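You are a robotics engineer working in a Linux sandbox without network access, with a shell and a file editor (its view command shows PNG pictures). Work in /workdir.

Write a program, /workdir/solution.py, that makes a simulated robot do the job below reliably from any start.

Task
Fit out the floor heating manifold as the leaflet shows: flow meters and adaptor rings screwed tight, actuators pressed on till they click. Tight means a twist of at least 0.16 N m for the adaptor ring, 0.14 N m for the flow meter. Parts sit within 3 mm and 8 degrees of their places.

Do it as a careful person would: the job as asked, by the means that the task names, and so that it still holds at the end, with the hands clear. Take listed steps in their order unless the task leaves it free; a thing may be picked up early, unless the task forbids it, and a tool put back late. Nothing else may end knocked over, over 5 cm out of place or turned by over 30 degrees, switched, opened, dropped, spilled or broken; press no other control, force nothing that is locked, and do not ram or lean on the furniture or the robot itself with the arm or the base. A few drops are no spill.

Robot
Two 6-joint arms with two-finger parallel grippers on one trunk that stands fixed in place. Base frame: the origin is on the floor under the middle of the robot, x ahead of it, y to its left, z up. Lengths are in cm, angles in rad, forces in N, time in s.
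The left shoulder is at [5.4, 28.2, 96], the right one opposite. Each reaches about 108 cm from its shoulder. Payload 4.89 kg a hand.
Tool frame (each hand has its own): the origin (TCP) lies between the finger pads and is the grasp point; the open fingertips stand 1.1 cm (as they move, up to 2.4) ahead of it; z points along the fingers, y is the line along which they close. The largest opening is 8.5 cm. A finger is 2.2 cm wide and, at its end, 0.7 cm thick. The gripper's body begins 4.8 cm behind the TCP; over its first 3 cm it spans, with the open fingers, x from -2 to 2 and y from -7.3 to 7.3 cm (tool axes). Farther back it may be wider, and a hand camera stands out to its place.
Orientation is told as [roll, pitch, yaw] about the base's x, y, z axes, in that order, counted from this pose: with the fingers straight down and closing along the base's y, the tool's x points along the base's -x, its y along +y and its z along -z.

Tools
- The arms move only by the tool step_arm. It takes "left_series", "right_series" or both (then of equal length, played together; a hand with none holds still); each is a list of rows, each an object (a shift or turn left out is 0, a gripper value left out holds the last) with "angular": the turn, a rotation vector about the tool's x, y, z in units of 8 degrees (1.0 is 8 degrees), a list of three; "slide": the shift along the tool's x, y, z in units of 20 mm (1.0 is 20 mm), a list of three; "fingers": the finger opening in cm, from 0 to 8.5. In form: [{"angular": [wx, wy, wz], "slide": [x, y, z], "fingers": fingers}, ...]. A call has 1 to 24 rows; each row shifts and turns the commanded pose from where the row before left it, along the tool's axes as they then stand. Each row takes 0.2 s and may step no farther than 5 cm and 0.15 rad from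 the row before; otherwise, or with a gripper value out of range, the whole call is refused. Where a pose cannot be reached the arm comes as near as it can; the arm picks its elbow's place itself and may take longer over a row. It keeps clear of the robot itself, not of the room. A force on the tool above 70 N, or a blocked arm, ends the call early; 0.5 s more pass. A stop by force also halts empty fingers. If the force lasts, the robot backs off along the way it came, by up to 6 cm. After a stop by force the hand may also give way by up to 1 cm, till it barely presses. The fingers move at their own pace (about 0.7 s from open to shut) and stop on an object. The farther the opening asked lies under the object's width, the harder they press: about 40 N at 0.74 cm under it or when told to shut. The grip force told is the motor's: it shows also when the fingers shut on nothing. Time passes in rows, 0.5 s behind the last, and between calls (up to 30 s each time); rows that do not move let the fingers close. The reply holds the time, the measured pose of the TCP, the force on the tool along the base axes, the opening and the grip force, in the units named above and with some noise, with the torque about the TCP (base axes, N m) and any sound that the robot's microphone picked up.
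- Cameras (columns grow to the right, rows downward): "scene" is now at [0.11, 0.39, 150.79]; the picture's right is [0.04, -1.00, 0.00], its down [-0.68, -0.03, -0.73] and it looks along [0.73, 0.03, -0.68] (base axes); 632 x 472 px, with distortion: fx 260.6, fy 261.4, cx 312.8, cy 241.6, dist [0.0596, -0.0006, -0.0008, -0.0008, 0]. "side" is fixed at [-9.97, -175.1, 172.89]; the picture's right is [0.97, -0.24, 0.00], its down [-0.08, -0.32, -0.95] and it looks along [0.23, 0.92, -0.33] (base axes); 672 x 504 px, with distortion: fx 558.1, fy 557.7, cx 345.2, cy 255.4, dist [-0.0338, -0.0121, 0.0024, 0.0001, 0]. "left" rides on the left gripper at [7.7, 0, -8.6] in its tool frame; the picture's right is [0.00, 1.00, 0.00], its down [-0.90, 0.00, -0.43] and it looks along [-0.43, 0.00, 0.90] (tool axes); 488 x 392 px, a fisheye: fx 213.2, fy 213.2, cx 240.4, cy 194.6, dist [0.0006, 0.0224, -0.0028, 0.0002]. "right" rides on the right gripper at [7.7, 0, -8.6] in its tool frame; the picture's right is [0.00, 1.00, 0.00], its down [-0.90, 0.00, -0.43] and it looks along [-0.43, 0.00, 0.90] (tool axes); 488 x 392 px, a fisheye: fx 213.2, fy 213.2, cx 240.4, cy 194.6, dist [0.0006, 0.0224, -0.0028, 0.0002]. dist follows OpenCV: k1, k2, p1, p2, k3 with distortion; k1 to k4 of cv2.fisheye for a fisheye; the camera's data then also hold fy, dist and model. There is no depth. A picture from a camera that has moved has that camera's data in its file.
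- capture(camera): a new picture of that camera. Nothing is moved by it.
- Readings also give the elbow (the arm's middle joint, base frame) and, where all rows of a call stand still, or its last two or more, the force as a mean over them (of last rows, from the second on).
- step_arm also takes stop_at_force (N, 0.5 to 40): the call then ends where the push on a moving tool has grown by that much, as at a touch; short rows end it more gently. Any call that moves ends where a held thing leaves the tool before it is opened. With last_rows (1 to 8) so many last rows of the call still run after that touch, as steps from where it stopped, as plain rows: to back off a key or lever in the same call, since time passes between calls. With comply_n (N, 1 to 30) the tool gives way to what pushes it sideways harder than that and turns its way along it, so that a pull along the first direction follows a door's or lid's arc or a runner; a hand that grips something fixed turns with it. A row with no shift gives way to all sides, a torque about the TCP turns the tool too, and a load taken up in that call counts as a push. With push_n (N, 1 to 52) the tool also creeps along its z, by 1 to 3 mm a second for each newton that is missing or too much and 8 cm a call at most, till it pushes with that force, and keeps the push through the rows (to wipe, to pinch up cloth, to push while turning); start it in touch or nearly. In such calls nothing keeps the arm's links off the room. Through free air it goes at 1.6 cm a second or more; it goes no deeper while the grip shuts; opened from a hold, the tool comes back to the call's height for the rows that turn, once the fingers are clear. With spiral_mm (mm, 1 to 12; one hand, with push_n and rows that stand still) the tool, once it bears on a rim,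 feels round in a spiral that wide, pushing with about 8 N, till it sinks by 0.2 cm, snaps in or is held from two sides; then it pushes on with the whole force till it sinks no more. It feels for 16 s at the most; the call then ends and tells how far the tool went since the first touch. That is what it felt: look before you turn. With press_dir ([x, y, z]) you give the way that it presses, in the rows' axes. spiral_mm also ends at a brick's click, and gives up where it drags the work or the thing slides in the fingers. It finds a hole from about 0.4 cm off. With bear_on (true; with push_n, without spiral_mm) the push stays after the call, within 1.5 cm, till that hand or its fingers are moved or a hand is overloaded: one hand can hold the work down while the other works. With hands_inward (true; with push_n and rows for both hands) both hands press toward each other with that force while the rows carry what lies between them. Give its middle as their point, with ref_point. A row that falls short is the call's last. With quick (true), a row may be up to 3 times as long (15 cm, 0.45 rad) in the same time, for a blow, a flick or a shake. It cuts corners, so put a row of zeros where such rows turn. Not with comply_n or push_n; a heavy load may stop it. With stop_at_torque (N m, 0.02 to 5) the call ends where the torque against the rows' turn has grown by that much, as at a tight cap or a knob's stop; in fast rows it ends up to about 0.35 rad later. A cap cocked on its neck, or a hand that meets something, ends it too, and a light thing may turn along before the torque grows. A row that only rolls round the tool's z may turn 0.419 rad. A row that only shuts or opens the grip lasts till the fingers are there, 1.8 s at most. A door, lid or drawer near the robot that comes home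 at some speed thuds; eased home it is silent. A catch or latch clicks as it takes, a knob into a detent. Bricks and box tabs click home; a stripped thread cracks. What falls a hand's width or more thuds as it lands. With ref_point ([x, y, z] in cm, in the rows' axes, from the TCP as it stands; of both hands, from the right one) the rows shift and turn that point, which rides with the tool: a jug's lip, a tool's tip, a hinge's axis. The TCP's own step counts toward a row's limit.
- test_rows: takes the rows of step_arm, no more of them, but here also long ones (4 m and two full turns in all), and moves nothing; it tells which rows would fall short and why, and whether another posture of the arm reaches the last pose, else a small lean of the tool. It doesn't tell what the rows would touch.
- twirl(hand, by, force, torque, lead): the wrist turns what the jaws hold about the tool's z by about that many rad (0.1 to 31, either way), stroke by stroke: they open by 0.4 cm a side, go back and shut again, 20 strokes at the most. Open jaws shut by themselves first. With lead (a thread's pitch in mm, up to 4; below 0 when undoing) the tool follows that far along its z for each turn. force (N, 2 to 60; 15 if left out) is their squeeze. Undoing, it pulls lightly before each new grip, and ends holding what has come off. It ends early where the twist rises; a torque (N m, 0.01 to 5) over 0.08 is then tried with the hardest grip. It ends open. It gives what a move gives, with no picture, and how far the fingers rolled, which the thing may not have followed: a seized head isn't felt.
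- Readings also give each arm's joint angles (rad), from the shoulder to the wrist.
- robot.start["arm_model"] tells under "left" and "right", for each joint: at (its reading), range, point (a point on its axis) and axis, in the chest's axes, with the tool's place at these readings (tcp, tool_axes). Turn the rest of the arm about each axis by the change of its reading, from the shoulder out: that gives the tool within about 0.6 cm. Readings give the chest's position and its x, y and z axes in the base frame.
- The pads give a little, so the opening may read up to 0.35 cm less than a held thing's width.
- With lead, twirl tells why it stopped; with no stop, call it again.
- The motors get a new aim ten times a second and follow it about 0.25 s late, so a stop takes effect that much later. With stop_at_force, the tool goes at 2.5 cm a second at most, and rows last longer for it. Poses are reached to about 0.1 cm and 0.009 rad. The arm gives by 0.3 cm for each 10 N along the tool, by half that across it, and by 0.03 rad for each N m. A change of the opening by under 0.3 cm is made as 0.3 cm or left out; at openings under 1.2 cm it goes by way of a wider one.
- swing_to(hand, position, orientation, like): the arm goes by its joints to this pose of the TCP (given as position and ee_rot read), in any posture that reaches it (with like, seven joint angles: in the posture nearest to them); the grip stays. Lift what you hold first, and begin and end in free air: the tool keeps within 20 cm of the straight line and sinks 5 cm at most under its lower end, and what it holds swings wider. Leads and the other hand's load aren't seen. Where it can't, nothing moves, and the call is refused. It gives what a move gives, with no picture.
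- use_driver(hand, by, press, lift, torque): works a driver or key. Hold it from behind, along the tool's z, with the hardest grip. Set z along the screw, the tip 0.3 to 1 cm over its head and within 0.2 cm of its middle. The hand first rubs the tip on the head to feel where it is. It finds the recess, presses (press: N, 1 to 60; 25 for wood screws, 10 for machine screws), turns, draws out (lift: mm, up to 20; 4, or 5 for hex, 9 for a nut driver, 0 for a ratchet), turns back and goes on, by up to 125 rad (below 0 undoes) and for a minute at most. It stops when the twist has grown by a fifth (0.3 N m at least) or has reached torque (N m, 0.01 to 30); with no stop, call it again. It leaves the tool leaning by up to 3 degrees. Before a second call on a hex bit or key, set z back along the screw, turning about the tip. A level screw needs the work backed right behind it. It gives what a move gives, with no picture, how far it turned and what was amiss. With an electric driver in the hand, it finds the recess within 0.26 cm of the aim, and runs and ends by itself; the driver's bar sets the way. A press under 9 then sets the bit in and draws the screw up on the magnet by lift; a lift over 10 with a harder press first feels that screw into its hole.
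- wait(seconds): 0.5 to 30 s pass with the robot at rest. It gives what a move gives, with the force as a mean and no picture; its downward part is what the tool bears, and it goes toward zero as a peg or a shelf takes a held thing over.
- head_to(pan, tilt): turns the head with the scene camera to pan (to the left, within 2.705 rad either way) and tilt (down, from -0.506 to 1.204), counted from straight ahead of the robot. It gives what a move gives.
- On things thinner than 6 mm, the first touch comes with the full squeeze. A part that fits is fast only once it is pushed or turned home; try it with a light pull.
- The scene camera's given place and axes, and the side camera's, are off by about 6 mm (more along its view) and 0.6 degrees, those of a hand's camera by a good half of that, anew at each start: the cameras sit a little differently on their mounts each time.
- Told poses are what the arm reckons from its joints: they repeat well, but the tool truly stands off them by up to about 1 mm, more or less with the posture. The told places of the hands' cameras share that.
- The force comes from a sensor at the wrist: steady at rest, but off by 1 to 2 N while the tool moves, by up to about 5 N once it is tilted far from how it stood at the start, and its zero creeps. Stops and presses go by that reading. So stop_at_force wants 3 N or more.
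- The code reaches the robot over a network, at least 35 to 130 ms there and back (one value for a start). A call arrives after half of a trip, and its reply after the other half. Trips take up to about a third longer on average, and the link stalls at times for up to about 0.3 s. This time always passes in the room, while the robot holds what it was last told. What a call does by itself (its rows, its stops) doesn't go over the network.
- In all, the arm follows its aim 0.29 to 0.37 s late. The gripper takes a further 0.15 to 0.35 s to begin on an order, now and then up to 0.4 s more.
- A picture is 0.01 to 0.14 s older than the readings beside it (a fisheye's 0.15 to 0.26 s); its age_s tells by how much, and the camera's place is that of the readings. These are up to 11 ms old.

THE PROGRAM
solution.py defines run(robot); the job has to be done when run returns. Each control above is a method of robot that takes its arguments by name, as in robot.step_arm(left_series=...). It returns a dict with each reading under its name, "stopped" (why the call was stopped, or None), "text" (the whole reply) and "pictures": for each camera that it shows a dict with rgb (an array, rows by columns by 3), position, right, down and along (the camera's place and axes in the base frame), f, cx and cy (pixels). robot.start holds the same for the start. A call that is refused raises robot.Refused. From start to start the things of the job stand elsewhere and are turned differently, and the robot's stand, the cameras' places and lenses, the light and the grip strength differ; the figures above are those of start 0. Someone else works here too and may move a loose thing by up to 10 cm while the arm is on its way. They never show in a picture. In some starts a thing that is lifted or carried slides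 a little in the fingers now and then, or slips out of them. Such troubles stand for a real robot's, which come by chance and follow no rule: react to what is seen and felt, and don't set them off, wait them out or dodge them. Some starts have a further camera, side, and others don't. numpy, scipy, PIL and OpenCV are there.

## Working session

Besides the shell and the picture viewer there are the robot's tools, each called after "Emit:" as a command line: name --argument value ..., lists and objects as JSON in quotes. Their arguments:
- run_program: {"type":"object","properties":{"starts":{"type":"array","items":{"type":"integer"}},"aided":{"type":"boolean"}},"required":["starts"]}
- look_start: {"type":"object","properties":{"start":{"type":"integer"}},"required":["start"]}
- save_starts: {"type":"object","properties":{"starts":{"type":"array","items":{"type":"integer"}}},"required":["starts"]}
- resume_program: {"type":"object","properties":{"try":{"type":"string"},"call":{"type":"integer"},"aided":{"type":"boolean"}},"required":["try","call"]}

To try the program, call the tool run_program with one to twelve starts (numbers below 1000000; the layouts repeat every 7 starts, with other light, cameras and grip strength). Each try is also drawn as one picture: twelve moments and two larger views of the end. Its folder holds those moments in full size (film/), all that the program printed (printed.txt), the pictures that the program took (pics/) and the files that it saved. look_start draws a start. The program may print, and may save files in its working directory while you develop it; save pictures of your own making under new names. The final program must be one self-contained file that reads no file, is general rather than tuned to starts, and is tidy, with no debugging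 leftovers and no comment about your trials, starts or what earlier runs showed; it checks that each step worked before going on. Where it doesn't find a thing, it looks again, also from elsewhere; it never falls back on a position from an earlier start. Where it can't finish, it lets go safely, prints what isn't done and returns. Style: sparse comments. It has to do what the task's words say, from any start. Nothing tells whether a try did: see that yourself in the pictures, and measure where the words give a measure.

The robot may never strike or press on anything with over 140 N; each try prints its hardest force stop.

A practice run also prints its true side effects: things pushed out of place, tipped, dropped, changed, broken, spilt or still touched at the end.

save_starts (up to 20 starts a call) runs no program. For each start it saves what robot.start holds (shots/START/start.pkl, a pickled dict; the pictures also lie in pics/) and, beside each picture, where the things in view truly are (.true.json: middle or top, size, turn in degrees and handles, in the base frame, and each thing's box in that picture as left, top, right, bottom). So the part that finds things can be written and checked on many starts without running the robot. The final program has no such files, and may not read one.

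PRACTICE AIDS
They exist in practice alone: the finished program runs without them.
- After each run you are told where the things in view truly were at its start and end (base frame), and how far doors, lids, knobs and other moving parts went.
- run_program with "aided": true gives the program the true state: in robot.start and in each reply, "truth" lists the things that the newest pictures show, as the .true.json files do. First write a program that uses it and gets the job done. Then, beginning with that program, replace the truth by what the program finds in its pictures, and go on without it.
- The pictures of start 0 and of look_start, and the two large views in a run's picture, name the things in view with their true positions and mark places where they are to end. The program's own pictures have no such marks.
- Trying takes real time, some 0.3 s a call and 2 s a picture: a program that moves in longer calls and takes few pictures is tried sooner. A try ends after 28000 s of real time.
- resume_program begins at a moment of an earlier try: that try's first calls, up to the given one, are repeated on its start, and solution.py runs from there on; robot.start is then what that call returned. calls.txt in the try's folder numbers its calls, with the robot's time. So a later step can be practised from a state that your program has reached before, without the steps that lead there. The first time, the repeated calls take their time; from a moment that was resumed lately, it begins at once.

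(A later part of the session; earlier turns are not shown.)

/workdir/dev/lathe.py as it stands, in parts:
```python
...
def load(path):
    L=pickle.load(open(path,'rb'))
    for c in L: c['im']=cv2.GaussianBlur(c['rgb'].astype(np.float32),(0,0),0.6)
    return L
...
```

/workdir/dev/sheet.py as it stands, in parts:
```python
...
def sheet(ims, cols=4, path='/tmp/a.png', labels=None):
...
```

```bash
cd /workdir; cat dev/lathe.py dev/geo0.py dev/geo1.py dev/sheet.py dev/top.py
```

```text
from sheet import *
def samp(im,uv):
    sh=uv.shape[:-1]; uv=uv.reshape(-1,1,2).astype(np.float32)
    out=[cv2.remap(im,uv[i:i+30000],None,cv2.INTER_LINEAR,borderMode=cv2.BORDER_REPLICATE) for i in range(0,len(uv),30000)]
    return np.concatenate(out).reshape(*sh,-1)
def corr(c,d):
    M=np.array([c['right'],c['down'],c['along']]).T
    M2=M@Rot.from_rotvec(d[3:6]).as_matrix()
    o=dict(c); o.update(position=c['position']+M@d[:3],right=M2[:,0],down=M2[:,1],along=M2[:,2])
    if len(d)>6: o.update(f=c['f']+d[6],fy=c['fy']+d[6],cx=c['cx']+d[7],cy=c['cy']+d[8])
    return o
def outline(solid, lines, eye, N=40, vis=True):
    A=np.linspace(0,2*np.pi,N,endpoint=False); U=np.stack([np.cos(A),np.sin(A),0*A],1); TT=np.stack([-np.sin(A),np.cos(A),0*A],1)
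    P,T=[],[]; Z=np.array([0,0,1.])
    for r,z in [(r,z) for r,a,b in solid for z in (a,b)]+list(lines):
        P.append(r*U+z*Z); T.append(TT)
    d=np.hypot(*eye[:2]); a0=np.arctan2(eye[1],eye[0])
    for r,a,b in solid:
        for s in (-1,1):
            t=a0+s*np.arccos(min(r/d,1)); z=a+(b-a)*np.linspace(.15,.85,5)
            P.append(np.stack([r*np.cos(t)+0*z,r*np.sin(t)+0*z,z],1)); T.append(np.tile(Z,(5,1)))
    P,T=np.vstack(P),np.vstack(T)
    D=eye-P; seen=np.ones(len(P),bool)
    for r,a,b in solid:
        t1,t2=(a+.01-P[:,2])/D[:,2],(b-.01-P[:,2])/D[:,2]
        lo,hi=np.maximum(np.minimum(t1,t2),0),np.maximum(t1,t2)
        t=np.clip(-(P[:,:2]*D[:,:2]).sum(1)/((D[:,:2]**2).sum(1)+1e-9),lo,hi)
        seen&=~((hi>lo)&(np.linalg.norm(P[:,:2]+t[:,None]*D[:,:2],axis=1)<r-.02))
    return P,T,seen
def nrm(c,P,T):
    uv=project(c,P); t=project(c,P+0.01*T)-uv; t/=np.linalg.norm(t,axis=1)[:,None]+1e-12
    return uv,np.stack([t[:,1],-t[:,0]],1)
def load(path):
    L=pickle.load(open(path,'rb'))
    for c in L: c['im']=cv2.GaussianBlur(c['rgb'].astype(np.float32),(0,0),0.6)
    return L
def over(c,P,center,r=30,S=5):
    im=crop(c,center,r,S); o=project(c,center)
    for p in project(c,P): cv2.circle(im,tuple(np.round((p-o+r)*S).astype(int)),1,(0,255,255),-1)
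    return im
from lathe import *
from scipy.optimize import least_squares
np.set_printoptions(suppress=True,linewidth=170)
L=load('../runs/003_start0/log.pkl')
m=cv2.dilate((np.max([L[i]['rgb'].max(2) for i in range(21)],0)<120).astype(np.uint8),np.ones((7,7),np.uint8))
m2=cv2.dilate((np.max([L[i]['rgb'].max(2) for i in range(25,36)],0)<120).astype(np.uint8),np.ones((7,7),np.uint8))
for c in L: c['mask']=m if c['side']=='right' else m2
# g: x,y,yaw,sep,pitch,pock, zr,zf,zpr,zpf, ro_r,ri_r,ro_f,ri_f,ro_p,ri_p, hr,hf,hp
g0=np.array([79,-1.2,0,11,6,12,83.4,85.2,84,86.2,1.5,1.0,1.35,0.95,0.72,0.42,1.4,1.2,2.0])
def feats(g):
    out=[]
    Rz=Rot.from_euler('z',g[2]).as_matrix(); o=np.array([g[0],g[1],0])
    for b in (0,1):
        for k in (-1,0,1): out.append((o+Rz@[b*g[3],k*g[4],g[6+b]],g[10+2*b],g[11+2*b],g[16+b]))
        out.append((o+Rz@[b*g[3],g[5],g[8+b]],g[14],g[15],g[18]))
    return out
def pts(f,c):
    P,T,s=outline([(f[1],-f[3],0)],[(f[2],0)],c['position']-f[0]); return P+f[0],T,s
def ok(c,uv):
    return (samp(c['mask'],uv)[:,0]==0)&(uv[:,0]>4)&(uv[:,0]<483)&(uv[:,1]>4)&(uv[:,1]<387)
views=list(range(0,14))+list(range(32,36))
def search(c,f,w):
    P,T,s=pts(f,c); uv,n=nrm(c,P[s],T[s])
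    d=f[0]-c['position']; 
    if ok(c,uv).mean()<0.95 or -d[2]/np.linalg.norm(d)<0.5: return None
    s=np.arange(-w,w+.1,0.5); D=np.stack(np.meshgrid(s,s),-1).reshape(-1,1,2)
    gr=np.linalg.norm(samp(c['im'],uv+D+.7*n)-samp(c['im'],uv+D-.7*n),axis=-1)
    sc=np.sqrt(gr).mean(1)
    return project(c,f[0])+D[sc.argmax(),0]
x=np.r_[g0,np.zeros(12)]
dl=lambda x,c: x[19:25] if c['side']=='right' else x[25:31]
for w in (16,8,4):
    obs=[]
    for i in views:
        for k,f in enumerate(feats(x)):
            q=search(corr(L[i],dl(x,L[i])),f,w)
            if q is not None: obs.append((i,k,q))
    def res(x):
        F=feats(x); C={i:corr(L[i],dl(x,L[i])) for i in views}
        return np.r_[np.concatenate([project(C[i],F[k][0])-q for i,k,q in obs]),(x[10:19]-g0[10:19])*100]
    r=least_squares(res,x,loss='soft_l1',f_scale=0.7); x=r.x
    print(len(obs),np.round(x,3),np.median(abs(r.fun)))
for w in (2.5,1.5,1.5):
    obs=[]
    for i in views:
        c=corr(L[i],dl(x,L[i]))
        for k,f in enumerate(feats(x)):
            d=f[0]-c['position']
            if -d[2]/np.linalg.norm(d)<0.5: continue
            P,T,vis=pts(f,c);uv,n=nrm(c,P,T); s=np.arange(-w,w+.01,0.125)
            q=uv[:,None]+s[:,None]*n[:,None]
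            gr=np.linalg.norm(samp(c['im'],q+.5*n[:,None])-samp(c['im'],q-.5*n[:,None]),axis=-1)
            j=gr.argmax(1); good=vis&ok(c,uv)&(j>0)&(j<len(s)-1)&(gr.max(1)>12)
            obs.append((i,k,good,q[np.arange(len(q)),j],n))
    def res(x):
        F=feats(x); C={i:corr(L[i],dl(x,L[i])) for i in views}
        return np.concatenate([((project(C[i],pts(F[k],C[i])[0])-q)*n).sum(1)[g] for i,k,g,q,n in obs])
    r=least_squares(res,x,loss='cauchy',f_scale=0.5); x=r.x
    print(len(r.fun),np.round(x,3),np.median(abs(r.fun)))
np.save('x0.npy',x)
ims=[]
for i,k in [(1,1),(3,0),(3,1),(5,2),(6,1),(7,1),(9,2),(9,3),(10,5),(11,1),(11,5),(13,6),(13,7),(32,2),(33,2),(34,2),(34,3),(35,1),(0,5),(14,4)]:
    c=corr(L[i],dl(x,L[i])); f=feats(x)[k]; P,T,s=pts(f,c); ims.append(over(c,P[s],f[0],30,4))
sheet(ims,5)
from lathe import *
from scipy.optimize import least_squares
np.set_printoptions(suppress=True,linewidth=170)
L=load('../runs/003_start0/log.pkl'); x0=np.load('x0.npy')
m=cv2.dilate((np.max([L[i]['rgb'].max(2) for i in range(21)],0)<120).astype(np.uint8),np.ones((7,7),np.uint8))
m2=cv2.dilate((np.max([L[i]['rgb'].max(2) for i in range(25,36)],0)<120).astype(np.uint8),np.ones((7,7),np.uint8))
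dL=np.array([0.33,0.0,0.43,-0.002,0.002,-0.007])
for i,c in enumerate(L):
    c['mask']=m if c['side']=='right' else m2
    L[i]=corr(c,x0[19:25] if c['side']=='right' else dL)
def ok(c,uv): return (samp(c['mask'],uv)[:,0]==0)&(uv[:,0]>4)&(uv[:,0]<483)&(uv[:,1]>4)&(uv[:,1]<387)
M={
'collar':(lambda g:([(g[0],0,2.2)],[(g[1],2.2)]),[1.65,.85],[(18,(73.1,-26.3,74)),(19,(73.1,-26.3,74)),(19,(68.3,-33.7,74))]),
'ring':(lambda g:([(g[0],0,g[1]),(g[2],g[1],1.9)],[(g[3],1.9)]),[1.88,1.2,1.6,1.1],[(26,(72,26.7,74)),(27,(72,26.7,74)),(29,(72,26.7,74))]),
'insert':(lambda g:([(g[0],0,g[1]),(g[2],g[1],g[3]),(g[4],g[3],3.0)],[]),[.88,1.6,1.05,2.5,.17],[(27,(64.1,27.3,74)),(28,(72.6,37,74)),(29,(72.6,37,74))]),
'act':(lambda g:([(g[0],0,g[1]),(g[2],g[1],g[3])],[(g[4],g[3]+.05)]),[2.0,1.3,2.1,5.1,.75],[(30,(86.3,29.2,74)),(31,(86.3,29.2,74)),(30,(90.1,36.6,74))]),
'thermo':(lambda g:([(g[0],g[1],3.3)],[(g[2],3.3)]),[1.95,2.1,1.6],[(15,(92.7,-26.7,74.6)),(16,(92.7,-26.7,74.6)),(16,(94,-19.9,74.6))]),
'meter':(lambda g:([(g[0],g[1],g[2]),(g[3],g[2],6.4)],[]),[1.2,1.6,3.0,.75],[(16,(97.7,-29.7,75.6)),(16,(98.8,-24.3,75.6)),(15,(98.8,-24.3,75.6))]),
}
ims=[]
for name,(f,g0,V) in M.items():
    ng=len(g0); x=np.r_[g0,np.array([p[:2] for i,p in V]).ravel()]
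    def pts(x,j):
        o=np.r_[x[ng+2*j:ng+2*j+2],V[j][1][2]]; P,T,s=outline(*f(x[:ng]),L[V[j][0]]['position']-o); return P+o,T,s
    for j,(i,p) in enumerate(V):
        s=np.arange(-.4,.41,.04); best=[]
        P,T,v=pts(x,j)
        for a in s:
            for b in s:
                uv,n=nrm(L[i],P[v]+[a,b,0],T[v]); best.append((np.sqrt(np.linalg.norm(samp(L[i]['im'],uv+.7*n)-samp(L[i]['im'],uv-.7*n),axis=-1)).mean(),a,b))
        x[ng+2*j:ng+2*j+2]+=max(best)[1:]
    for w in (2.5,2,1.5):
        obs=[]
        for j,(i,p) in enumerate(V):
            c=L[i];P,T,vis=pts(x,j);uv,n=nrm(c,P,T); s=np.arange(-w,w+.01,0.125)
            q=uv[:,None]+s[:,None]*n[:,None]
            gr=np.linalg.norm(samp(c['im'],q+.5*n[:,None])-samp(c['im'],q-.5*n[:,None]),axis=-1)
            k=gr.argmax(1); obs.append((c,vis&ok(c,uv)&(k>0)&(k<len(s)-1)&(gr.max(1)>8),q[np.arange(len(q)),k],n))
        r=least_squares(lambda x:np.r_[np.concatenate([((project(c,pts(x,j)[0])-q)*n).sum(1)[g] for j,(c,g,q,n) in enumerate(obs)]),(x[:ng]-g0)*3],x,loss='cauchy',f_scale=.5); x=r.x
    print(name,np.round(x,2),np.median(abs(r.fun)))
    for j,(i,p) in enumerate(V):
        P,T,s=pts(x,j); cen=P.mean(0); rr=max(25,np.abs(project(L[i],P)-project(L[i],cen)).max()*1.25); ims.append(over(L[i],P[s],cen,rr,150/rr))
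sheet(ims,6)
import sys
from top import *
def sheet(ims, cols=4, path='/tmp/a.png', labels=None):
    h=max(i.shape[0] for i in ims); w=max(i.shape[1] for i in ims)
    rows=(len(ims)+cols-1)//cols
    W=np.zeros((rows*h,cols*w,3),np.uint8)
    for k,im in enumerate(ims):
        im=np.ascontiguousarray(im).copy()
        if labels is not None: cv2.putText(im,str(labels[k]),(3,14),0,0.5,(0,255,0),1)
        W[k//cols*h:k//cols*h+im.shape[0],k%cols*w:k%cols*w+im.shape[1]]=im
    Image.fromarray(W).save(path)
def crop(cam,P,r=40,S=6):
    u,v=project(cam,P)
    M=np.array([[1/S,0,u-r],[0,1/S,v-r]])
    return cv2.warpAffine(cam['rgb'],M,(int(2*r*S),int(2*r*S)),flags=cv2.INTER_CUBIC|cv2.WARP_INVERSE_MAP)
from base import *
from PIL import Image
def topview(cam, x0,x1,y0,y1,z,S=20):
    xs = x1-np.arange(int((x1-x0)*S))/S; ys = y1-np.arange(int((y1-y0)*S))/S
    Y,X = np.meshgrid(ys,xs)
    uv = project(cam,np.stack([X,Y,np.full_like(X,z)],-1)).astype(np.float32)
    im = cv2.remap(cam['rgb'],uv[...,0],uv[...,1],cv2.INTER_CUBIC)
    return im
def grid(im,x1,y1,S,step=5):
    im=im.copy(); h,w=im.shape[:2]
    for x in range(int(x1-h/S),int(x1)+1):
        if x%step==0:
            r=int((x1-x)*S); cv2.line(im,(0,r),(w,r),(0,255,0),1); cv2.putText(im,str(x),(2,r-2),0,0.4,(0,0,255),1)
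    for y in range(int(y1-w/S),int(y1)+1):
        if y%step==0:
            c=int((y1-y)*S); cv2.line(im,(c,0),(c,h),(0,255,0),1); cv2.putText(im,str(y),(c+2,12),0,0.4,(0,0,255),1)
    return im
```

```bash
cd /workdir; cat dev/ex1.py dev/ex2.py dev/ex6.py dev/ex7.py; cat shots/0/pics/*scene*.true.json | head -c 3000; ls shots/0/pics runs/003_start0 runs/002_start0; nproc; free -g; python -c "import numpy, scipy, cv2; print(numpy.__version__, scipy.__version__, cv2.__version__)"; pip list 2>/dev/null
```

```text
def run(robot):
    R = Arm(robot,'right'); L = Arm(robot,'left')
    out = []
    L.go([55,45,110])
    def shot(p, rpy, verbose=False):
        rep = R.go(p, rot_of(rpy))
        print(p, rpy, R.mp, rep['stopped'])
        if verbose: print(rep['text'], list(rep.get('pictures',{})))
        rep = robot.wait(seconds=0.5)
        if verbose: print('WAIT', rep['text'])
        rep = robot.capture(camera='right')
        if verbose: print('CAP', rep['text'], list(rep))
        R.take(rep) if 'right_position' in rep else None
        out.append(rep)
    shot([85,-18,105],[0,-0.65,0],True)
    shot([103,-21,98],[0,-0.65,0])
    for z in (99,89):
        for y in (-8,-17,-27,-36)[::(1 if z==99 else -1)]:
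            x = 109+(z-75)*0.53-7.5
            shot([x,y,z],[0,-0.65,0])
    shot([95,-8,105],[0,-0.3,0])
    shot([88,-3,98],[0,0,0])
    pickle.dump(out, open('ex1.pkl','wb'))
def run(robot):
    R = Arm(robot,'right'); L = Arm(robot,'left')
    L.go([55,45,110])
    def shot(A, p, yaw=None, tilt=None, tag='', fingers=None):
        yaw = A.heading(p) if yaw is None else yaw
        t = A.need(p, yaw, 1.5)
        tilt = t if tilt is None else max(t, tilt)
        A.go(p, pose(yaw, tilt), fingers)
        return A.look(tag)
    shot(R,[75,-5,100],0,tag='ret')
    print(robot.test_rows(right_series=R.rows_to(R.mp,R.mR,np.array([90,-1,86.5]),R.mR,step=50))['text'])
    shot(R,[78,-1,92],0,tag='ret')
    shot(R,[78,-1,90],0.8,tag='ret')
    shot(R,[78,-1,90],1.6,tag='ret')
    shot(R,[78,-1,90],0.4,tag='ret')
    shot(R,[78,-1,90],-0.8,tag='ret')
    shot(R,[78,-1,90],-1.6,tag='ret')
    shot(R,[78,-1,89],0,0.5,tag='ret')
    shot(R,[76,-1,88],0,0.8,tag='ret')
    shot(R,[78,8,90],0.4,0.3,tag='ret')
    shot(R,[88,-1,92],0.3,0.4,tag='flow')
    shot(R,[90,-1,89],0.3,0.3,tag='flow')
    shot(R,[90,-7,89],0.0,0.6,tag='flow')
    shot(R,[90,9,90],0.4,0.5,tag='flow')
    shot(R,[90,-22,92],None,0.3,tag='tray')
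    shot(R,[93,-26,84],None,0.2,tag='tray')
    shot(R,[97,-27,85.5],None,0.7,tag='tray')
    shot(R,[85,-26,84],0,0.0,tag='tray')
    shot(R,[73,-26.3,81],0,0.0,tag='collar')
    shot(R,[73,-26.3,80],0,0.6,tag='collar')
    shot(R,[66,-45,82],0,0.0,tag='fing')
    for g in (6,4,2,0): shot(R,[66,-45,82],0,0.0,tag='fing',fingers=g)
    R.go([60,-40,105],pose(0))
    shot(L,[72,30,92],0,tag='left')
    shot(L,[72,26.7,80],0,tag='ring')
    shot(L,[72,26.7,79.5],0,0.7,tag='ring')
    shot(L,[72.6,37,80.5],0,0.0,tag='ins')
    shot(L,[72.6,37,80],0,0.8,tag='ins')
    shot(L,[84,29,84],0,0.6,tag='act')
    shot(L,[86.3,29,84],0,0.0,tag='act')
    shot(L,[80,10,94],0,0.0,tag='man')
    shot(L,[78,5,90],-0.5,0.0,tag='man')
    shot(L,[78,5,90],-1.5,0.0,tag='man')
    shot(L,[78,5,90],0.8,0.0,tag='man')
    pickle.dump(R.log+L.log, open('log.pkl','wb'))
def run(robot):
    np.set_printoptions(suppress=True)
    R = Arm2(robot,'right'); R.sync()
    dst = np.array([90.41,-7.47,84.35])
    tilt = 0.3; off = hold_offset(2.4, 1.5, tilt)
    N = lambda: [(t[1][:2],t[2],t[3],t[4][0]) for t in R.near(dst)]
    R.grip(3.2); R.look(); R.sync(); R.to(dst, 1.05, tilt, off); R.grip(0)
    for s in range(8):
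        for y in 1.05-0.4*np.arange(4):
            R.to(dst, y-np.array([.13,.27,.4]), tilt, off)
            if s>2 or y<0: print(s, R.foot(off), R.F, R.tz(off), R.extra(), N())
            if R.tz(off) > 0.1: break
        else:
            dst[2] -= 0.03
            R.grip(3.2); R.to(dst, np.linspace(-0.55,1.05,13)[1:], tilt, off); R.grip(0); continue
        break
    y -= 0.4
    for i in range(8):
        y -= 0.1; R.to(dst, y, tilt, off); print(R.foot(off), R.F, R.tz(off), R.gap, R.extra(), N())
    R.grip(3.2); R.to(dst+Z*7, y, tilt, off); R.look('end'); R.sync()
    def carry(src, dst, w, zlow, tilt, clear, depth, maxf):
        off = hold_offset(w, zlow, tilt); src=np.array(src); dst=np.array(dst)
        y0 = R.heading(src); y1 = R.heading(dst)
        R.to([*src[:2],94], y0, tilt, off, fingers=w+0.9); R.to(src+Z*3, y0, tilt, off); R.look(); R.sync()
        R.to(src, y0, tilt, off, step=1); R.grip(0); R.st('grip')
        R.to(src+Z*3, y0, tilt, off, step=1); R.to([*src[:2],93], y0, tilt, off); R.to([*dst[:2],93], y1, tilt, off)
        R.to(dst+Z*clear, y1, tilt, off); R.look('over'); R.sync(); R.st('over')
        if R.gap < w-0.3: return
        z = clear; F0 = R.F[2]
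        for d in depth:
            z -= d; R.to(dst+Z*z, y1, tilt, off); print(round(z,2), R.foot(off), R.F, R.extra(), [(t[1][:2],t[3],t[4][0]) for t in R.near(dst) if t[0]!='flow meter'])
            if R.F[2]-F0 > maxf: break
        R.look('in'); R.sync(); R.grip(w+0.9); R.look('rel'); print(R.near(dst)); R.sync(); R.to([*dst[:2],94], y1, tilt, off)
    carry([73.07,-26.25,74],[90.41,-7.47,85.2],3.3,0.9,0.3,6.0,[.5,.5,1.5,1,.4,.3,.3]+[.2]*14,40)
    carry([92.7,-26.68,74.6],[90.41,10.5,86.2],3.9,2.15,0.45,0.6,[.4]+[.2]*20,40)
    pickle.dump(R.log, open('log.pkl','wb'))
def run(robot):
    np.set_printoptions(suppress=True)
    R = Arm2(robot,'left'); R.sync()
    Arm2(robot,'right').go([55,-45,110])
    tilt = 0.3; off = hold_offset(2.4, 1.5, tilt); P=np.array([90.4,7.5,92])
    R.to(P, -1.05, tilt, off); R.look(); R.sync(); R.to(P, -1.05, tilt, off)
    for i in range(4):
        R.to(P, np.linspace(-1.05,0.55,13)[1:], tilt, off); a=R.foot(off); R.to(P, np.linspace(0.55,-1.05,13)[1:], tilt, off); print(a, R.foot(off), np.round(rpy_of(R.mR),3))
    for i in range(2):
        for y in np.linspace(-1.05,0.55,5)[:-1]: R.to(P, y+np.array([.13,.27,.4]), tilt, off)
        a=R.foot(off); R.to(P, np.linspace(0.55,-1.05,13)[1:], tilt, off); print(a, R.foot(off), np.round(rpy_of(R.mR),3))
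    def carry(name, src, dst, w, zlow, tilt, clear, depth, maxf, after=None):
        off = hold_offset(w, zlow, tilt); src=np.array(src); dst=np.array(dst)
        y0 = R.heading(src); y1 = R.heading(dst)
        R.to([*src[:2],88], y0, tilt, off, fingers=w+0.9); R.to(src+Z*5, y0, tilt, off); R.look(); R.sync()
        R.to(src, y0, tilt, off, step=1); R.grip(0); R.st('grip')
        R.to(src+Z*3, y0, tilt, off, step=1); R.to([*src[:2],88], y0, tilt, off); R.to([*dst[:2],88], y1, tilt, off)
        R.to(dst+Z*clear, y1, tilt, off); R.look('over'); R.sync()
        if R.gap < w-0.3: return
        z = clear; F0 = R.F[2]
        N = lambda: [(t[1][:2],t[2],t[3],t[4][0]) for t in R.near(dst) if name in t[0]]
        for d in depth:
            z -= d; R.to(dst+Z*z, y1, tilt, off); print(round(z,2), R.foot(off)[2], R.F, R.extra(), N())
            if R.F[2]-F0 > maxf: break
        R.look('in'); R.sync()
        if after: after(N)
        R.grip(w+0.9); R.look('rel'); print(N()); R.sync(); R.to([*dst[:2],89], y1, tilt, off)
    def tw(N):
        for i in range(5):
            t=R.rep['t']
            rep = R.take(robot.twirl(hand='left', by=12, force=40, torque=0.22, lead=1.5)); print(R.rep['t']-t, R.mp, R.T, R.extra(), N())
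            if 'twist' in R.extra() or 'torque' in R.extra(): break
    carry('insert',[72.63,37.0,74],[79.52,4.48,83.65],2.06,1.75,0.0,0.6,[.4,.2,.2,.2,.4,.4,.2,.2,.2,.3,.3,.3],15)
    carry('ring',[72.03,26.66,74],[79.52,4.48,83.65],3.85,0.2,0.0,1.6,[.6,.4,.4]+[.2]*10,7,tw)
    carry('actuator',[86.36,29.15,74],[79.52,4.48,83.65],4.2,2.5,0.0,1.9,[.6,.3]+[.2]*5+[.3]*10,42)
    pickle.dump(R.log, open('log.pkl','wb'))
{"time_s": 0.0, "things": [{"name": "valve insert", "centre": [72.6, 37.0, 75.5], "size": [2.1, 2.1, 3.0], "yaw": -69.0, "tilt": 0, "foot_top_z": [74.0, 77.0], "box": [226, 249, 232, 256]}, {"name": "locking collar", "centre": [80.4, -22.7, 75.1], "size": [3.3, 3.3, 2.2], "yaw": -83.0, "tilt": 0, "foot_top_z": [74.0, 76.2], "box": [372, 239, 381, 249]}, {"name": "valve insert", "centre": [64.1, 27.3, 75.5], "size": [2.1, 2.1, 3.0], "yaw": -83.0, "tilt": 0, "foot_top_z": [74.0, 77.0], "box": [246, 265, 252, 273]}, {"name": "locking collar", "centre": [73.1, -26.3, 75.1], "size": [3.3, 3.3, 2.2], "yaw": -100.0, "tilt": 0, "foot_top_z": [74.0, 76.2], "box": [383, 252, 393, 262]}, {"name": "valve insert", "centre": [73.1, 10.7, 75.5], "size": [2.1, 2.1, 3.0], "yaw": -54.0, "tilt": 0, "foot_top_z": [74.0, 77.0], "box": [292, 249, 297, 257]}, {"name": "locking collar", "centre": [68.3, -33.7, 75.1], "size": [3.3, 3.3, 2.2], "yaw": -51.0, "tilt": 0, "foot_top_z": [74.0, 76.2], "box": [405, 262, 415, 272]}, {"name": "red thermometer", "centre": [92.7, -26.7, 76.2], "size": [3.9, 3.9, 3.3], "yaw": -101.0, "tilt": 0, "foot_top_z": [74.6, 77.9], "box": [378, 217, 388, 225]}, {"name": "blue thermometer", "centre": [94.0, -19.9, 76.2], "size": [3.9, 3.9, 3.3], "yaw": -101.0, "tilt": 0, "foot_top_z": [74.6, 77.9], "box": [363, 215, 371, 223]}, {"name": "adaptor ring", "centre":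 [73.2, 43.7, 74.9], "size": [3.8, 3.8, 1.9], "yaw": -122.0, "tilt": 0, "foot_top_z": [74.0, 75.9], "box": [209, 247, 219, 256]}, {"name": "zone actuator", "centre": [94.7, 29.6, 76.6], "size": [4.2, 4.2, 5.2], "yaw": -71.0, "tilt": 0, "foot_top_z": [74.0, 79.2], "box": [253, 210, 264, 224]}, {"name": "flow meter", "centre": [99.8, -18.9, 78.8], "size": [2.5, 2.5, 6.4], "yaw": -101.0, "tilt": 0, "foot_top_z": [75.6, 82.0], "box": [361, 202, 367, 214]}, {"name": "adaptor ring", "centre": [72.0, 26.7, 74.9], "size": [3.8, 3.8, 1.9], "yaw": -103.0, "tilt": 0, "foot_top_z": [74.0, 75.9], "box": [250, 250, 261, 260]}, {"name": "zone actuator", "centre": [90.1, 36.6, 76.6], "size": [4.2, 4.2, 5.2], "yaw": -111.0, "tilt": 0, "foot_top_z": [74.0, 79.2], "box": [235, 219, 241, 230]}, {"name": "flow meter", "centre": [98.8, -24.3, 78.8], "size": [2.5, 2.5, 6.4], "yaw": -101.0, "tilt": 0, "foot_top_z": [75.6, 82.0]}, {"name": "adaptor ring", "centre": [81.3, 19.7, 74.9], "size": [3.8, 3.8, 1.9], "yaw": -63.0, "tilt": 0, "foot_top_z": [74.0, 75.9], "box": [271, 235, 281, 244]}, {"name": "zone actuator", "centre": [86.3, 29.2, 76.6], "size": [4.2, 4.2, 5.2], "yaw": -91.0, "tilt": 0, "foot_top_z": [74.0, 79.2], "box": [250, 221, 261, 236]}]}runs/002_start0:
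calls.txt
ex1.pkl
film
film.png
pics
printed.txt
solution.py

runs/003_start0:
calls.txt
film
film.png
log.pkl
pics
printed.txt
solution.py

shots/0/pics:
000_left.json
000_left.png
000_left.true.json
000_right.json
000_right.png
000_right.true.json
000_scene.json
000_scene.png
000_scene.true.json
000_side.json
000_side.png
000_side.true.json
2
               total        used        free      shared  buff/cache   available
Mem:               3           0           3           0           0           3
Swap:              0           0           0
2.3.5 1.16.1 4.12.0
```

View /workdir/start0/pics/000_scene.png

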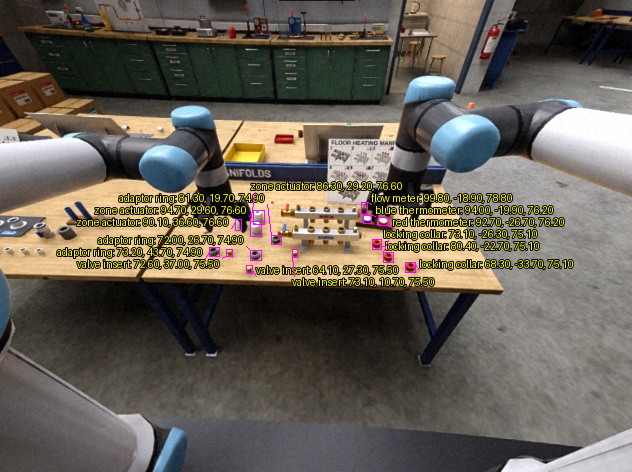

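```bash
cd /workdir/dev; python -c "
from lathe import *
L=load('../runs/003_start0/log.pkl')
sheet([L[i]['rgb'] for i in (0,3,14,25,32,22)],3)
print(L[0].keys()); print(L[0]['truth'][:2])
"; cat ../runs/004_start0/printed.txt | cut -c1-400 | head -40; python - <<'E'
import pickle
s=pickle.load(open('/workdir/shots/0/start.pkl','rb'))
print(s.keys()); print(s['arm_model']['right'])
E
```

```text
dict_keys(['position', 'right', 'down', 'along', 'f', 'cx', 'cy', 'fy', 'dist', 'model', 'age_s', 'rgb', 'tag', 'side', 'p', 'R', 'gap', 'q', 'truth', 'im'])
[{'name': 'valve insert', 'centre': [72.6, 37.0, 75.5], 'size': [2.1, 2.1, 3.0], 'yaw': -69.0, 'tilt': 0, 'foot_top_z': [74.0, 77.0]}, {'name': 'locking collar', 'centre': [80.4, -22.7, 75.1], 'size': [3.3, 3.3, 2.2], 'yaw': -83.0, 'tilt': 0, 'foot_top_z': [74.0, 76.2]}]
down t 9.0 p [ 98.298 -24.334  79.996] rpy [-0.007 -0.3    0.054] F [-1.5  0.6  5.4] T [-0.28  0.05 -0.07] gap 4.04 gf 0.4 
grip t 11.4 p [ 98.268 -24.314  79.716] rpy [ 0.005 -0.302  0.051] F [-0.3  0.1 -1.2] T [ 0.   -0.06 -0.03] gap 2.48 gf 32.9 
[('flow meter', [98.8, -24.4, 78.8], -101.0, 0, [75.6, 82.1])]
stopped stopped in row 3 (right hand): the held thing left the tool; the commanded pose is now the measured one
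lift t 13.7 p [ 98.288 -24.314  82.646] rpy [ 0.004 -0.302  0.051] F [-0.1 -0.6 -1.4] T [ 0.09  0.   -0.01] gap 1.6 gf 1.5 stopped in row 3 (right hand): the held thing left the tool; the commanded pose is now the measured one
[('flow meter', [98.8, -24.4, 79.2], -102.0, 0, [76.0, 82.4])] [ 98.74 -24.27  78.5 ]
over t 19.3 p [90.028 -7.864 91.166] rpy [-0.017 -0.302  0.239] F [ 1.1 -8.   3.2] T [-0.46 -0.25 -0.15] gap 2.12 gf 23.8 
[('flow meter', [91.1, -8.5, 87.7], -107.0, 25, [84.0, 91.3])] [90.49 -7.82 87.03]
SHORT [89.97509901 -7.57681507 89.63257551] [89.928 -7.704 91.066] 7.351679117866752 
[90.47 -7.6  86.93] [ -1.4 -12.5  25.4] [-0.69 -0.27 -0.17]  [('flow meter', [91.1, -8.4, 87.7], -107.0, 28, [84.0, 91.3])]
[90.48 -7.59 86.92] [ -1.7 -11.2  27.1] [-0.63 -0.27 -0.17]  [('flow meter', [91.1, -8.4, 87.7], -107.0, 28, [84.0, 91.3])]
[90.5  -7.57 86.92] [ -2.4 -11.1  28.6] [-0.6  -0.31 -0.16]  [('flow meter', [91.2, -8.4, 87.7], -107.0, 28, [84.0, 91.3])]
[90.52 -7.53 86.92] [ -2.5 -10.9  29.8] [-0.6  -0.31 -0.14]  [('flow meter', [91.2, -8.3, 87.7], -108.0, 28, [84.0, 91.3])]
[90.55 -7.48 86.88] [ -3.  -10.8  31.3] [-0.62 -0.34 -0.14]  [('flow meter', [91.2, -8.3, 87.7], -108.0, 29, [84.0, 91.3])]
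[('flow meter', [91.2, -8.3, 87.7], -108.0, 29, [84.0, 91.3])]
zero [90.54 -7.46 86.87] [ -2.9 -10.4  31. ]
zero [90.54 -7.45 86.86] [ -3.  -10.5  31. ]
back t 35.0 p [90.288 -7.894 90.916] rpy [-0.005 -0.346  1.044] F [-0.2 -9.  30. ] T [-0.2  -0.43 -0.23] gap 2.24 gf 28.6 
[('flow meter', [91.6, -7.5, 87.6], -63.0, 29, [84.0, 91.2])]
0 [90.73 -7.25 86.64] [ 3.1 -6.2 27.3] [-0.19 -0.62 -0.11]  [('flow meter', [91.7, -7.4, 87.6], -66.0, 28, [84.0, 91.3])]
0 [90.7  -7.25 86.47] [ 3.2 -5.1 23.9] [-0.35 -0.59 -0.15]  [('flow meter', [91.7, -7.4, 87.6], -68.0, 28, [84.0, 91.3])]
0 [90.36 -6.91 85.41] [ 1.9 -1.   9.5] [ 0.06 -0.24 -0.06]  [('flow meter', [91.3, -6.6, 87.7], -50.0, 26, [84.1, 91.2])]
stopped stopped in row 2 (right hand): the held thing left the tool; the commanded pose is now the measured one
0 [90.27 -7.04 84.59] [ 0.1 -0.3 -0.2] [ 0.04  0.04 -0.02] stopped in row 2 (right hand): the held thing left the tool; the commanded pose is now the measured one []
0 [90.28 -7.04 84.58] [ 0.3 -0.3 -0.2] [ 0.03  0.06 -0.02] heard: thud []
0 [90.32 -7.03 84.62] [ 0.6  0.3 -0.3] [-0.02  0.1  -0.04]  []
0 [90.32 -7.02 84.61] [ 0.5  0.3 -0.6] [-0.03  0.06 -0.05]  []
0 [90.29 -6.99 84.61] [ 0.   0.2 -0.7] [-0.03  0.02 -0.01]  []
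[]
regrip t 50.9 p [90.078 -7.574 88.736] rpy [ 0.009 -0.325  1.122] F [-1.   0.9 -0.8] T [-0.1  -0.12 -0.11] gap 1.56 gf 0.0 
1 [90.23 -7.07 84.64] [-0.4  0.1 -0.5] [ 0.03 -0.02 -0.08]  []
1 [90.24 -7.05 84.62] [ 0.2 -0.3 -0.8] [ 0.06  0.   -0.03]  []
1 [90.29 -6.99 84.64] [ 0.2 -0.4 -0.9] [0.09 0.03 0.  ]  []
1 [90.29 -7.03 84.62] [-0.3 -0.1 -0.9] [ 0.03 -0.04 -0.04]  []
1 [90.28 -6.99 84.6 ] [ 0.1 -0.7 -0.2] [ 0.1   0.04 -0.01]  []
1 [90.28 -6.99 84.61] [ 0.3 -0.4 -0.6] [0.05 0.04 0.01]  []
1 [90.19 -6.95 84.58] [ 0.1  0.6 -0.1] [-0.06  0.05 -0.03]  []
1 [90.22 -6.95 84.65] [ 0.2  0.2 -0.4] [-0.02  0.05  0.  ]  []
[]
regrip t 66.8 p [90.018 -7.504 88.776] rpy [ 0.004 -0.319  1.121] F [-0.9 -0.2 -0.5] T [ 0.04 -0.12 -0.07] gap 1.56 gf 0.0 
dict_keys(['stopped', 'text', 't', 'left_position', 'left_ee_rot', 'left_contact_force', 'left_wrist_torque', 'left_finger_gap', 'left_grip_force', 'left_joint angles', 'left_elbow', 'right_position', 'right_ee_rot', 'right_contact_force', 'right_wrist_torque', 'right_finger_gap', 'right_grip_force', 'right_joint angles', 'right_elbow', 'chest position', 'chest axes', 'head pan, tilt', 'pictures', 'arm_model'])
{'at': [0.21904, 0.05637, 0.0, 1.64043, 1.69611, 1.56957, 0.21991], 'range': [[-2.96706, 2.96706], [-1.65806, 1.95477], [0.0, 0.0], [0.03491, 2.86234], [-1.15192, 4.76475], [-2.96706, 2.96706], [-3.05433, 3.05433]], 'point': [[6.0, -42.0, 0.0], [3.0, -28.53, 0.0], [3.0, -28.53, 0.0], [8.19, -40.8, 42.43], [46.15, -32.34, 37.5], [43.39, -19.95, 37.5], [53.14, -17.76, 27.49]], 'axis': [[0.0, 0.0, 1.0], [-0.2174, 0.9761, 0.0], [0.0, 0.0, 0.0], [-0.2174, 0.9761, 0.0], [0.2174, -0.9761, 0.0], [-0.9761, -0.2174, 0.0008], [-0.0011, 0.001, -1.0]], 'slides': [False, False, False, False, False, False, False], 'tcp': [53.12, -17.75, 13.29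], 'tool_axes': [[-1.0, 0.0008, 0.0011], [0.0008, 1.0, 0.001], [-0.0011, 0.001, -1.0]]}
```

View /tmp/a.png

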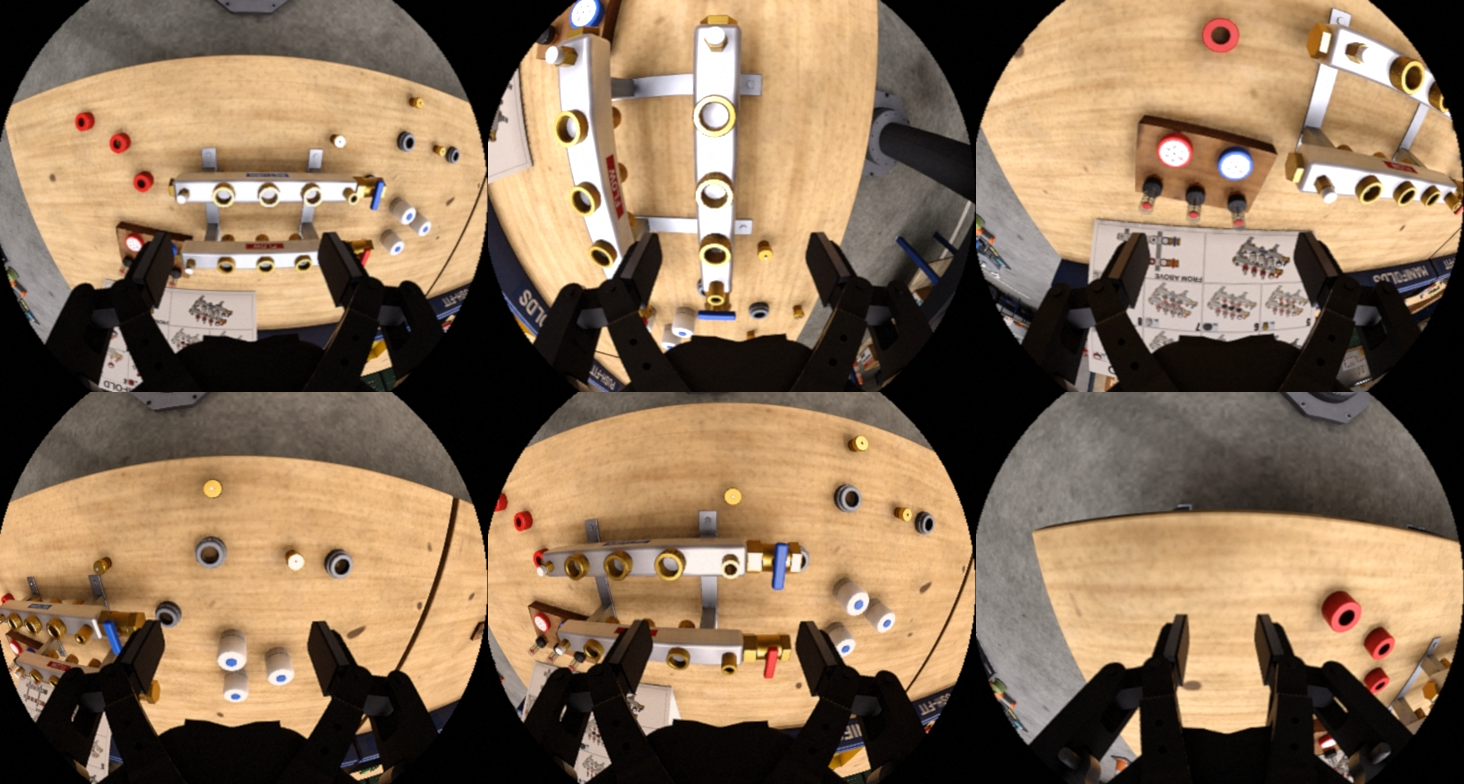

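```bash
mkdir -p /workdir/src && cd /workdir/src && cat > a_head.py <<'E'
"""Fits out a floor heating manifold with two arms, guided by the hand cameras and by touch."""
import cv2
import numpy as np
from scipy.optimize import least_squares
from scipy.spatial.transform import Rotation

X, Y, Z = np.eye(3)
FLIP = np.diag([-1.0, 1.0, -1.0])


def turn(vector):
    return Rotation.from_rotvec(vector).as_matrix()


def unit(v):
    return v / (np.linalg.norm(v, axis=-1, keepdims=True) + 1e-12)


def attitude(yaw, tilt):
    """Tool axes with level jaws, the fingers leaning by tilt towards yaw."""
    return turn(yaw * Z) @ turn(-tilt * Y) @ FLIP
E
cat > /workdir/dev/sv1.py <<'E'
import pickle, time
class Arm:
    def __init__(self, robot, side):
        self.robot, self.side = robot, side
        self.sign = 1.0 if side == 'right' else -1.0
        self.base = np.array([6.0, -42.0*self.sign, 96.0])
        self.read(robot.start); self.log=[]
    def read(self, rep):
        s = self.side
        self.rep = rep
        self.p = np.array(rep[s+'_position'], float); self.R = Rotation.from_euler('xyz', rep[s+'_ee_rot']).as_matrix() @ FLIP
        self.gap = rep[s+'_finger_gap']; self.q = np.array(rep[s+'_joint angles'])
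        return rep
    def heading(self, p):
        d = np.array(p[:2]) - self.base[:2]
        return np.arctan2(d[1], d[0]) - self.sign*np.arcsin(13.4/np.hypot(*d))
    def slack(self, p, R):
        c = np.array(p) - 24.2*R[:, 2]
        a = self.heading(c)
        er = np.array([np.cos(a), np.sin(a), 0]); el = np.array([-er[1], er[0], 0])
        ax = unit(np.cross(R[:, 2], el))
        w = c - 10*ax - self.base
        return 81.7 - np.hypot(w @ er, w[2])
    def rows(self, p, R, n):
        rv = Rotation.from_matrix(self.R.T @ R).as_rotvec()
        return [{'slide': ((self.R@turn(rv*i/n)).T @ (p-self.p)/n/2).tolist(), 'angular': (rv/n/np.radians(8)).tolist()} for i in range(n)]+[{},{}]
    def count(self, p, R):
        return int(max(1, np.ceil(np.linalg.norm(p-self.p)/4.8), np.ceil(Rotation.from_matrix(self.R.T @ R).magnitude()/0.147)))
    def look(self, tag=''):
        rep = self.robot.capture(camera=self.side)
        cam = dict(rep['pictures'][self.side]); cam.update(tag=tag, side=self.side, p=self.p, R=self.R, gap=self.gap, q=self.q, truth=rep.get('truth'))
        self.log.append(cam)
def run(robot):
    t0=time.time()
    A=[Arm(robot,'right'),Arm(robot,'left')]
    for x,y,z,yaw in [(74,17,101,0),(74,42,99,0),(90,42,97,0),(90,19,97,0),(86,19,98,1.5)]:
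        T=[]
        for a in A:
            p=np.array([x,-y*a.sign,z],float); t=0
            while a.slack(p,attitude(yaw*a.sign,t))<1.5 and t<0.7: t+=0.02
            T.append((p,attitude(yaw*a.sign,t)))
        n=max(a.count(*t) for a,t in zip(A,T))
        rep=robot.step_arm(**{a.side+'_series':a.rows(*t,n) for a,t in zip(A,T)})
        for a,t in zip(A,T):
            a.read(rep); a.look('survey')
            if np.linalg.norm(a.p-t[0])>0.5: print('short',a.side,t[0],a.p)
    pickle.dump(A[0].log+A[1].log, open('log.pkl','wb'))
    print(t0,time.time(),rep['t'])
E
cat a_head.py ../dev/sv1.py > ../solution.py
```

```text
(no output)
```

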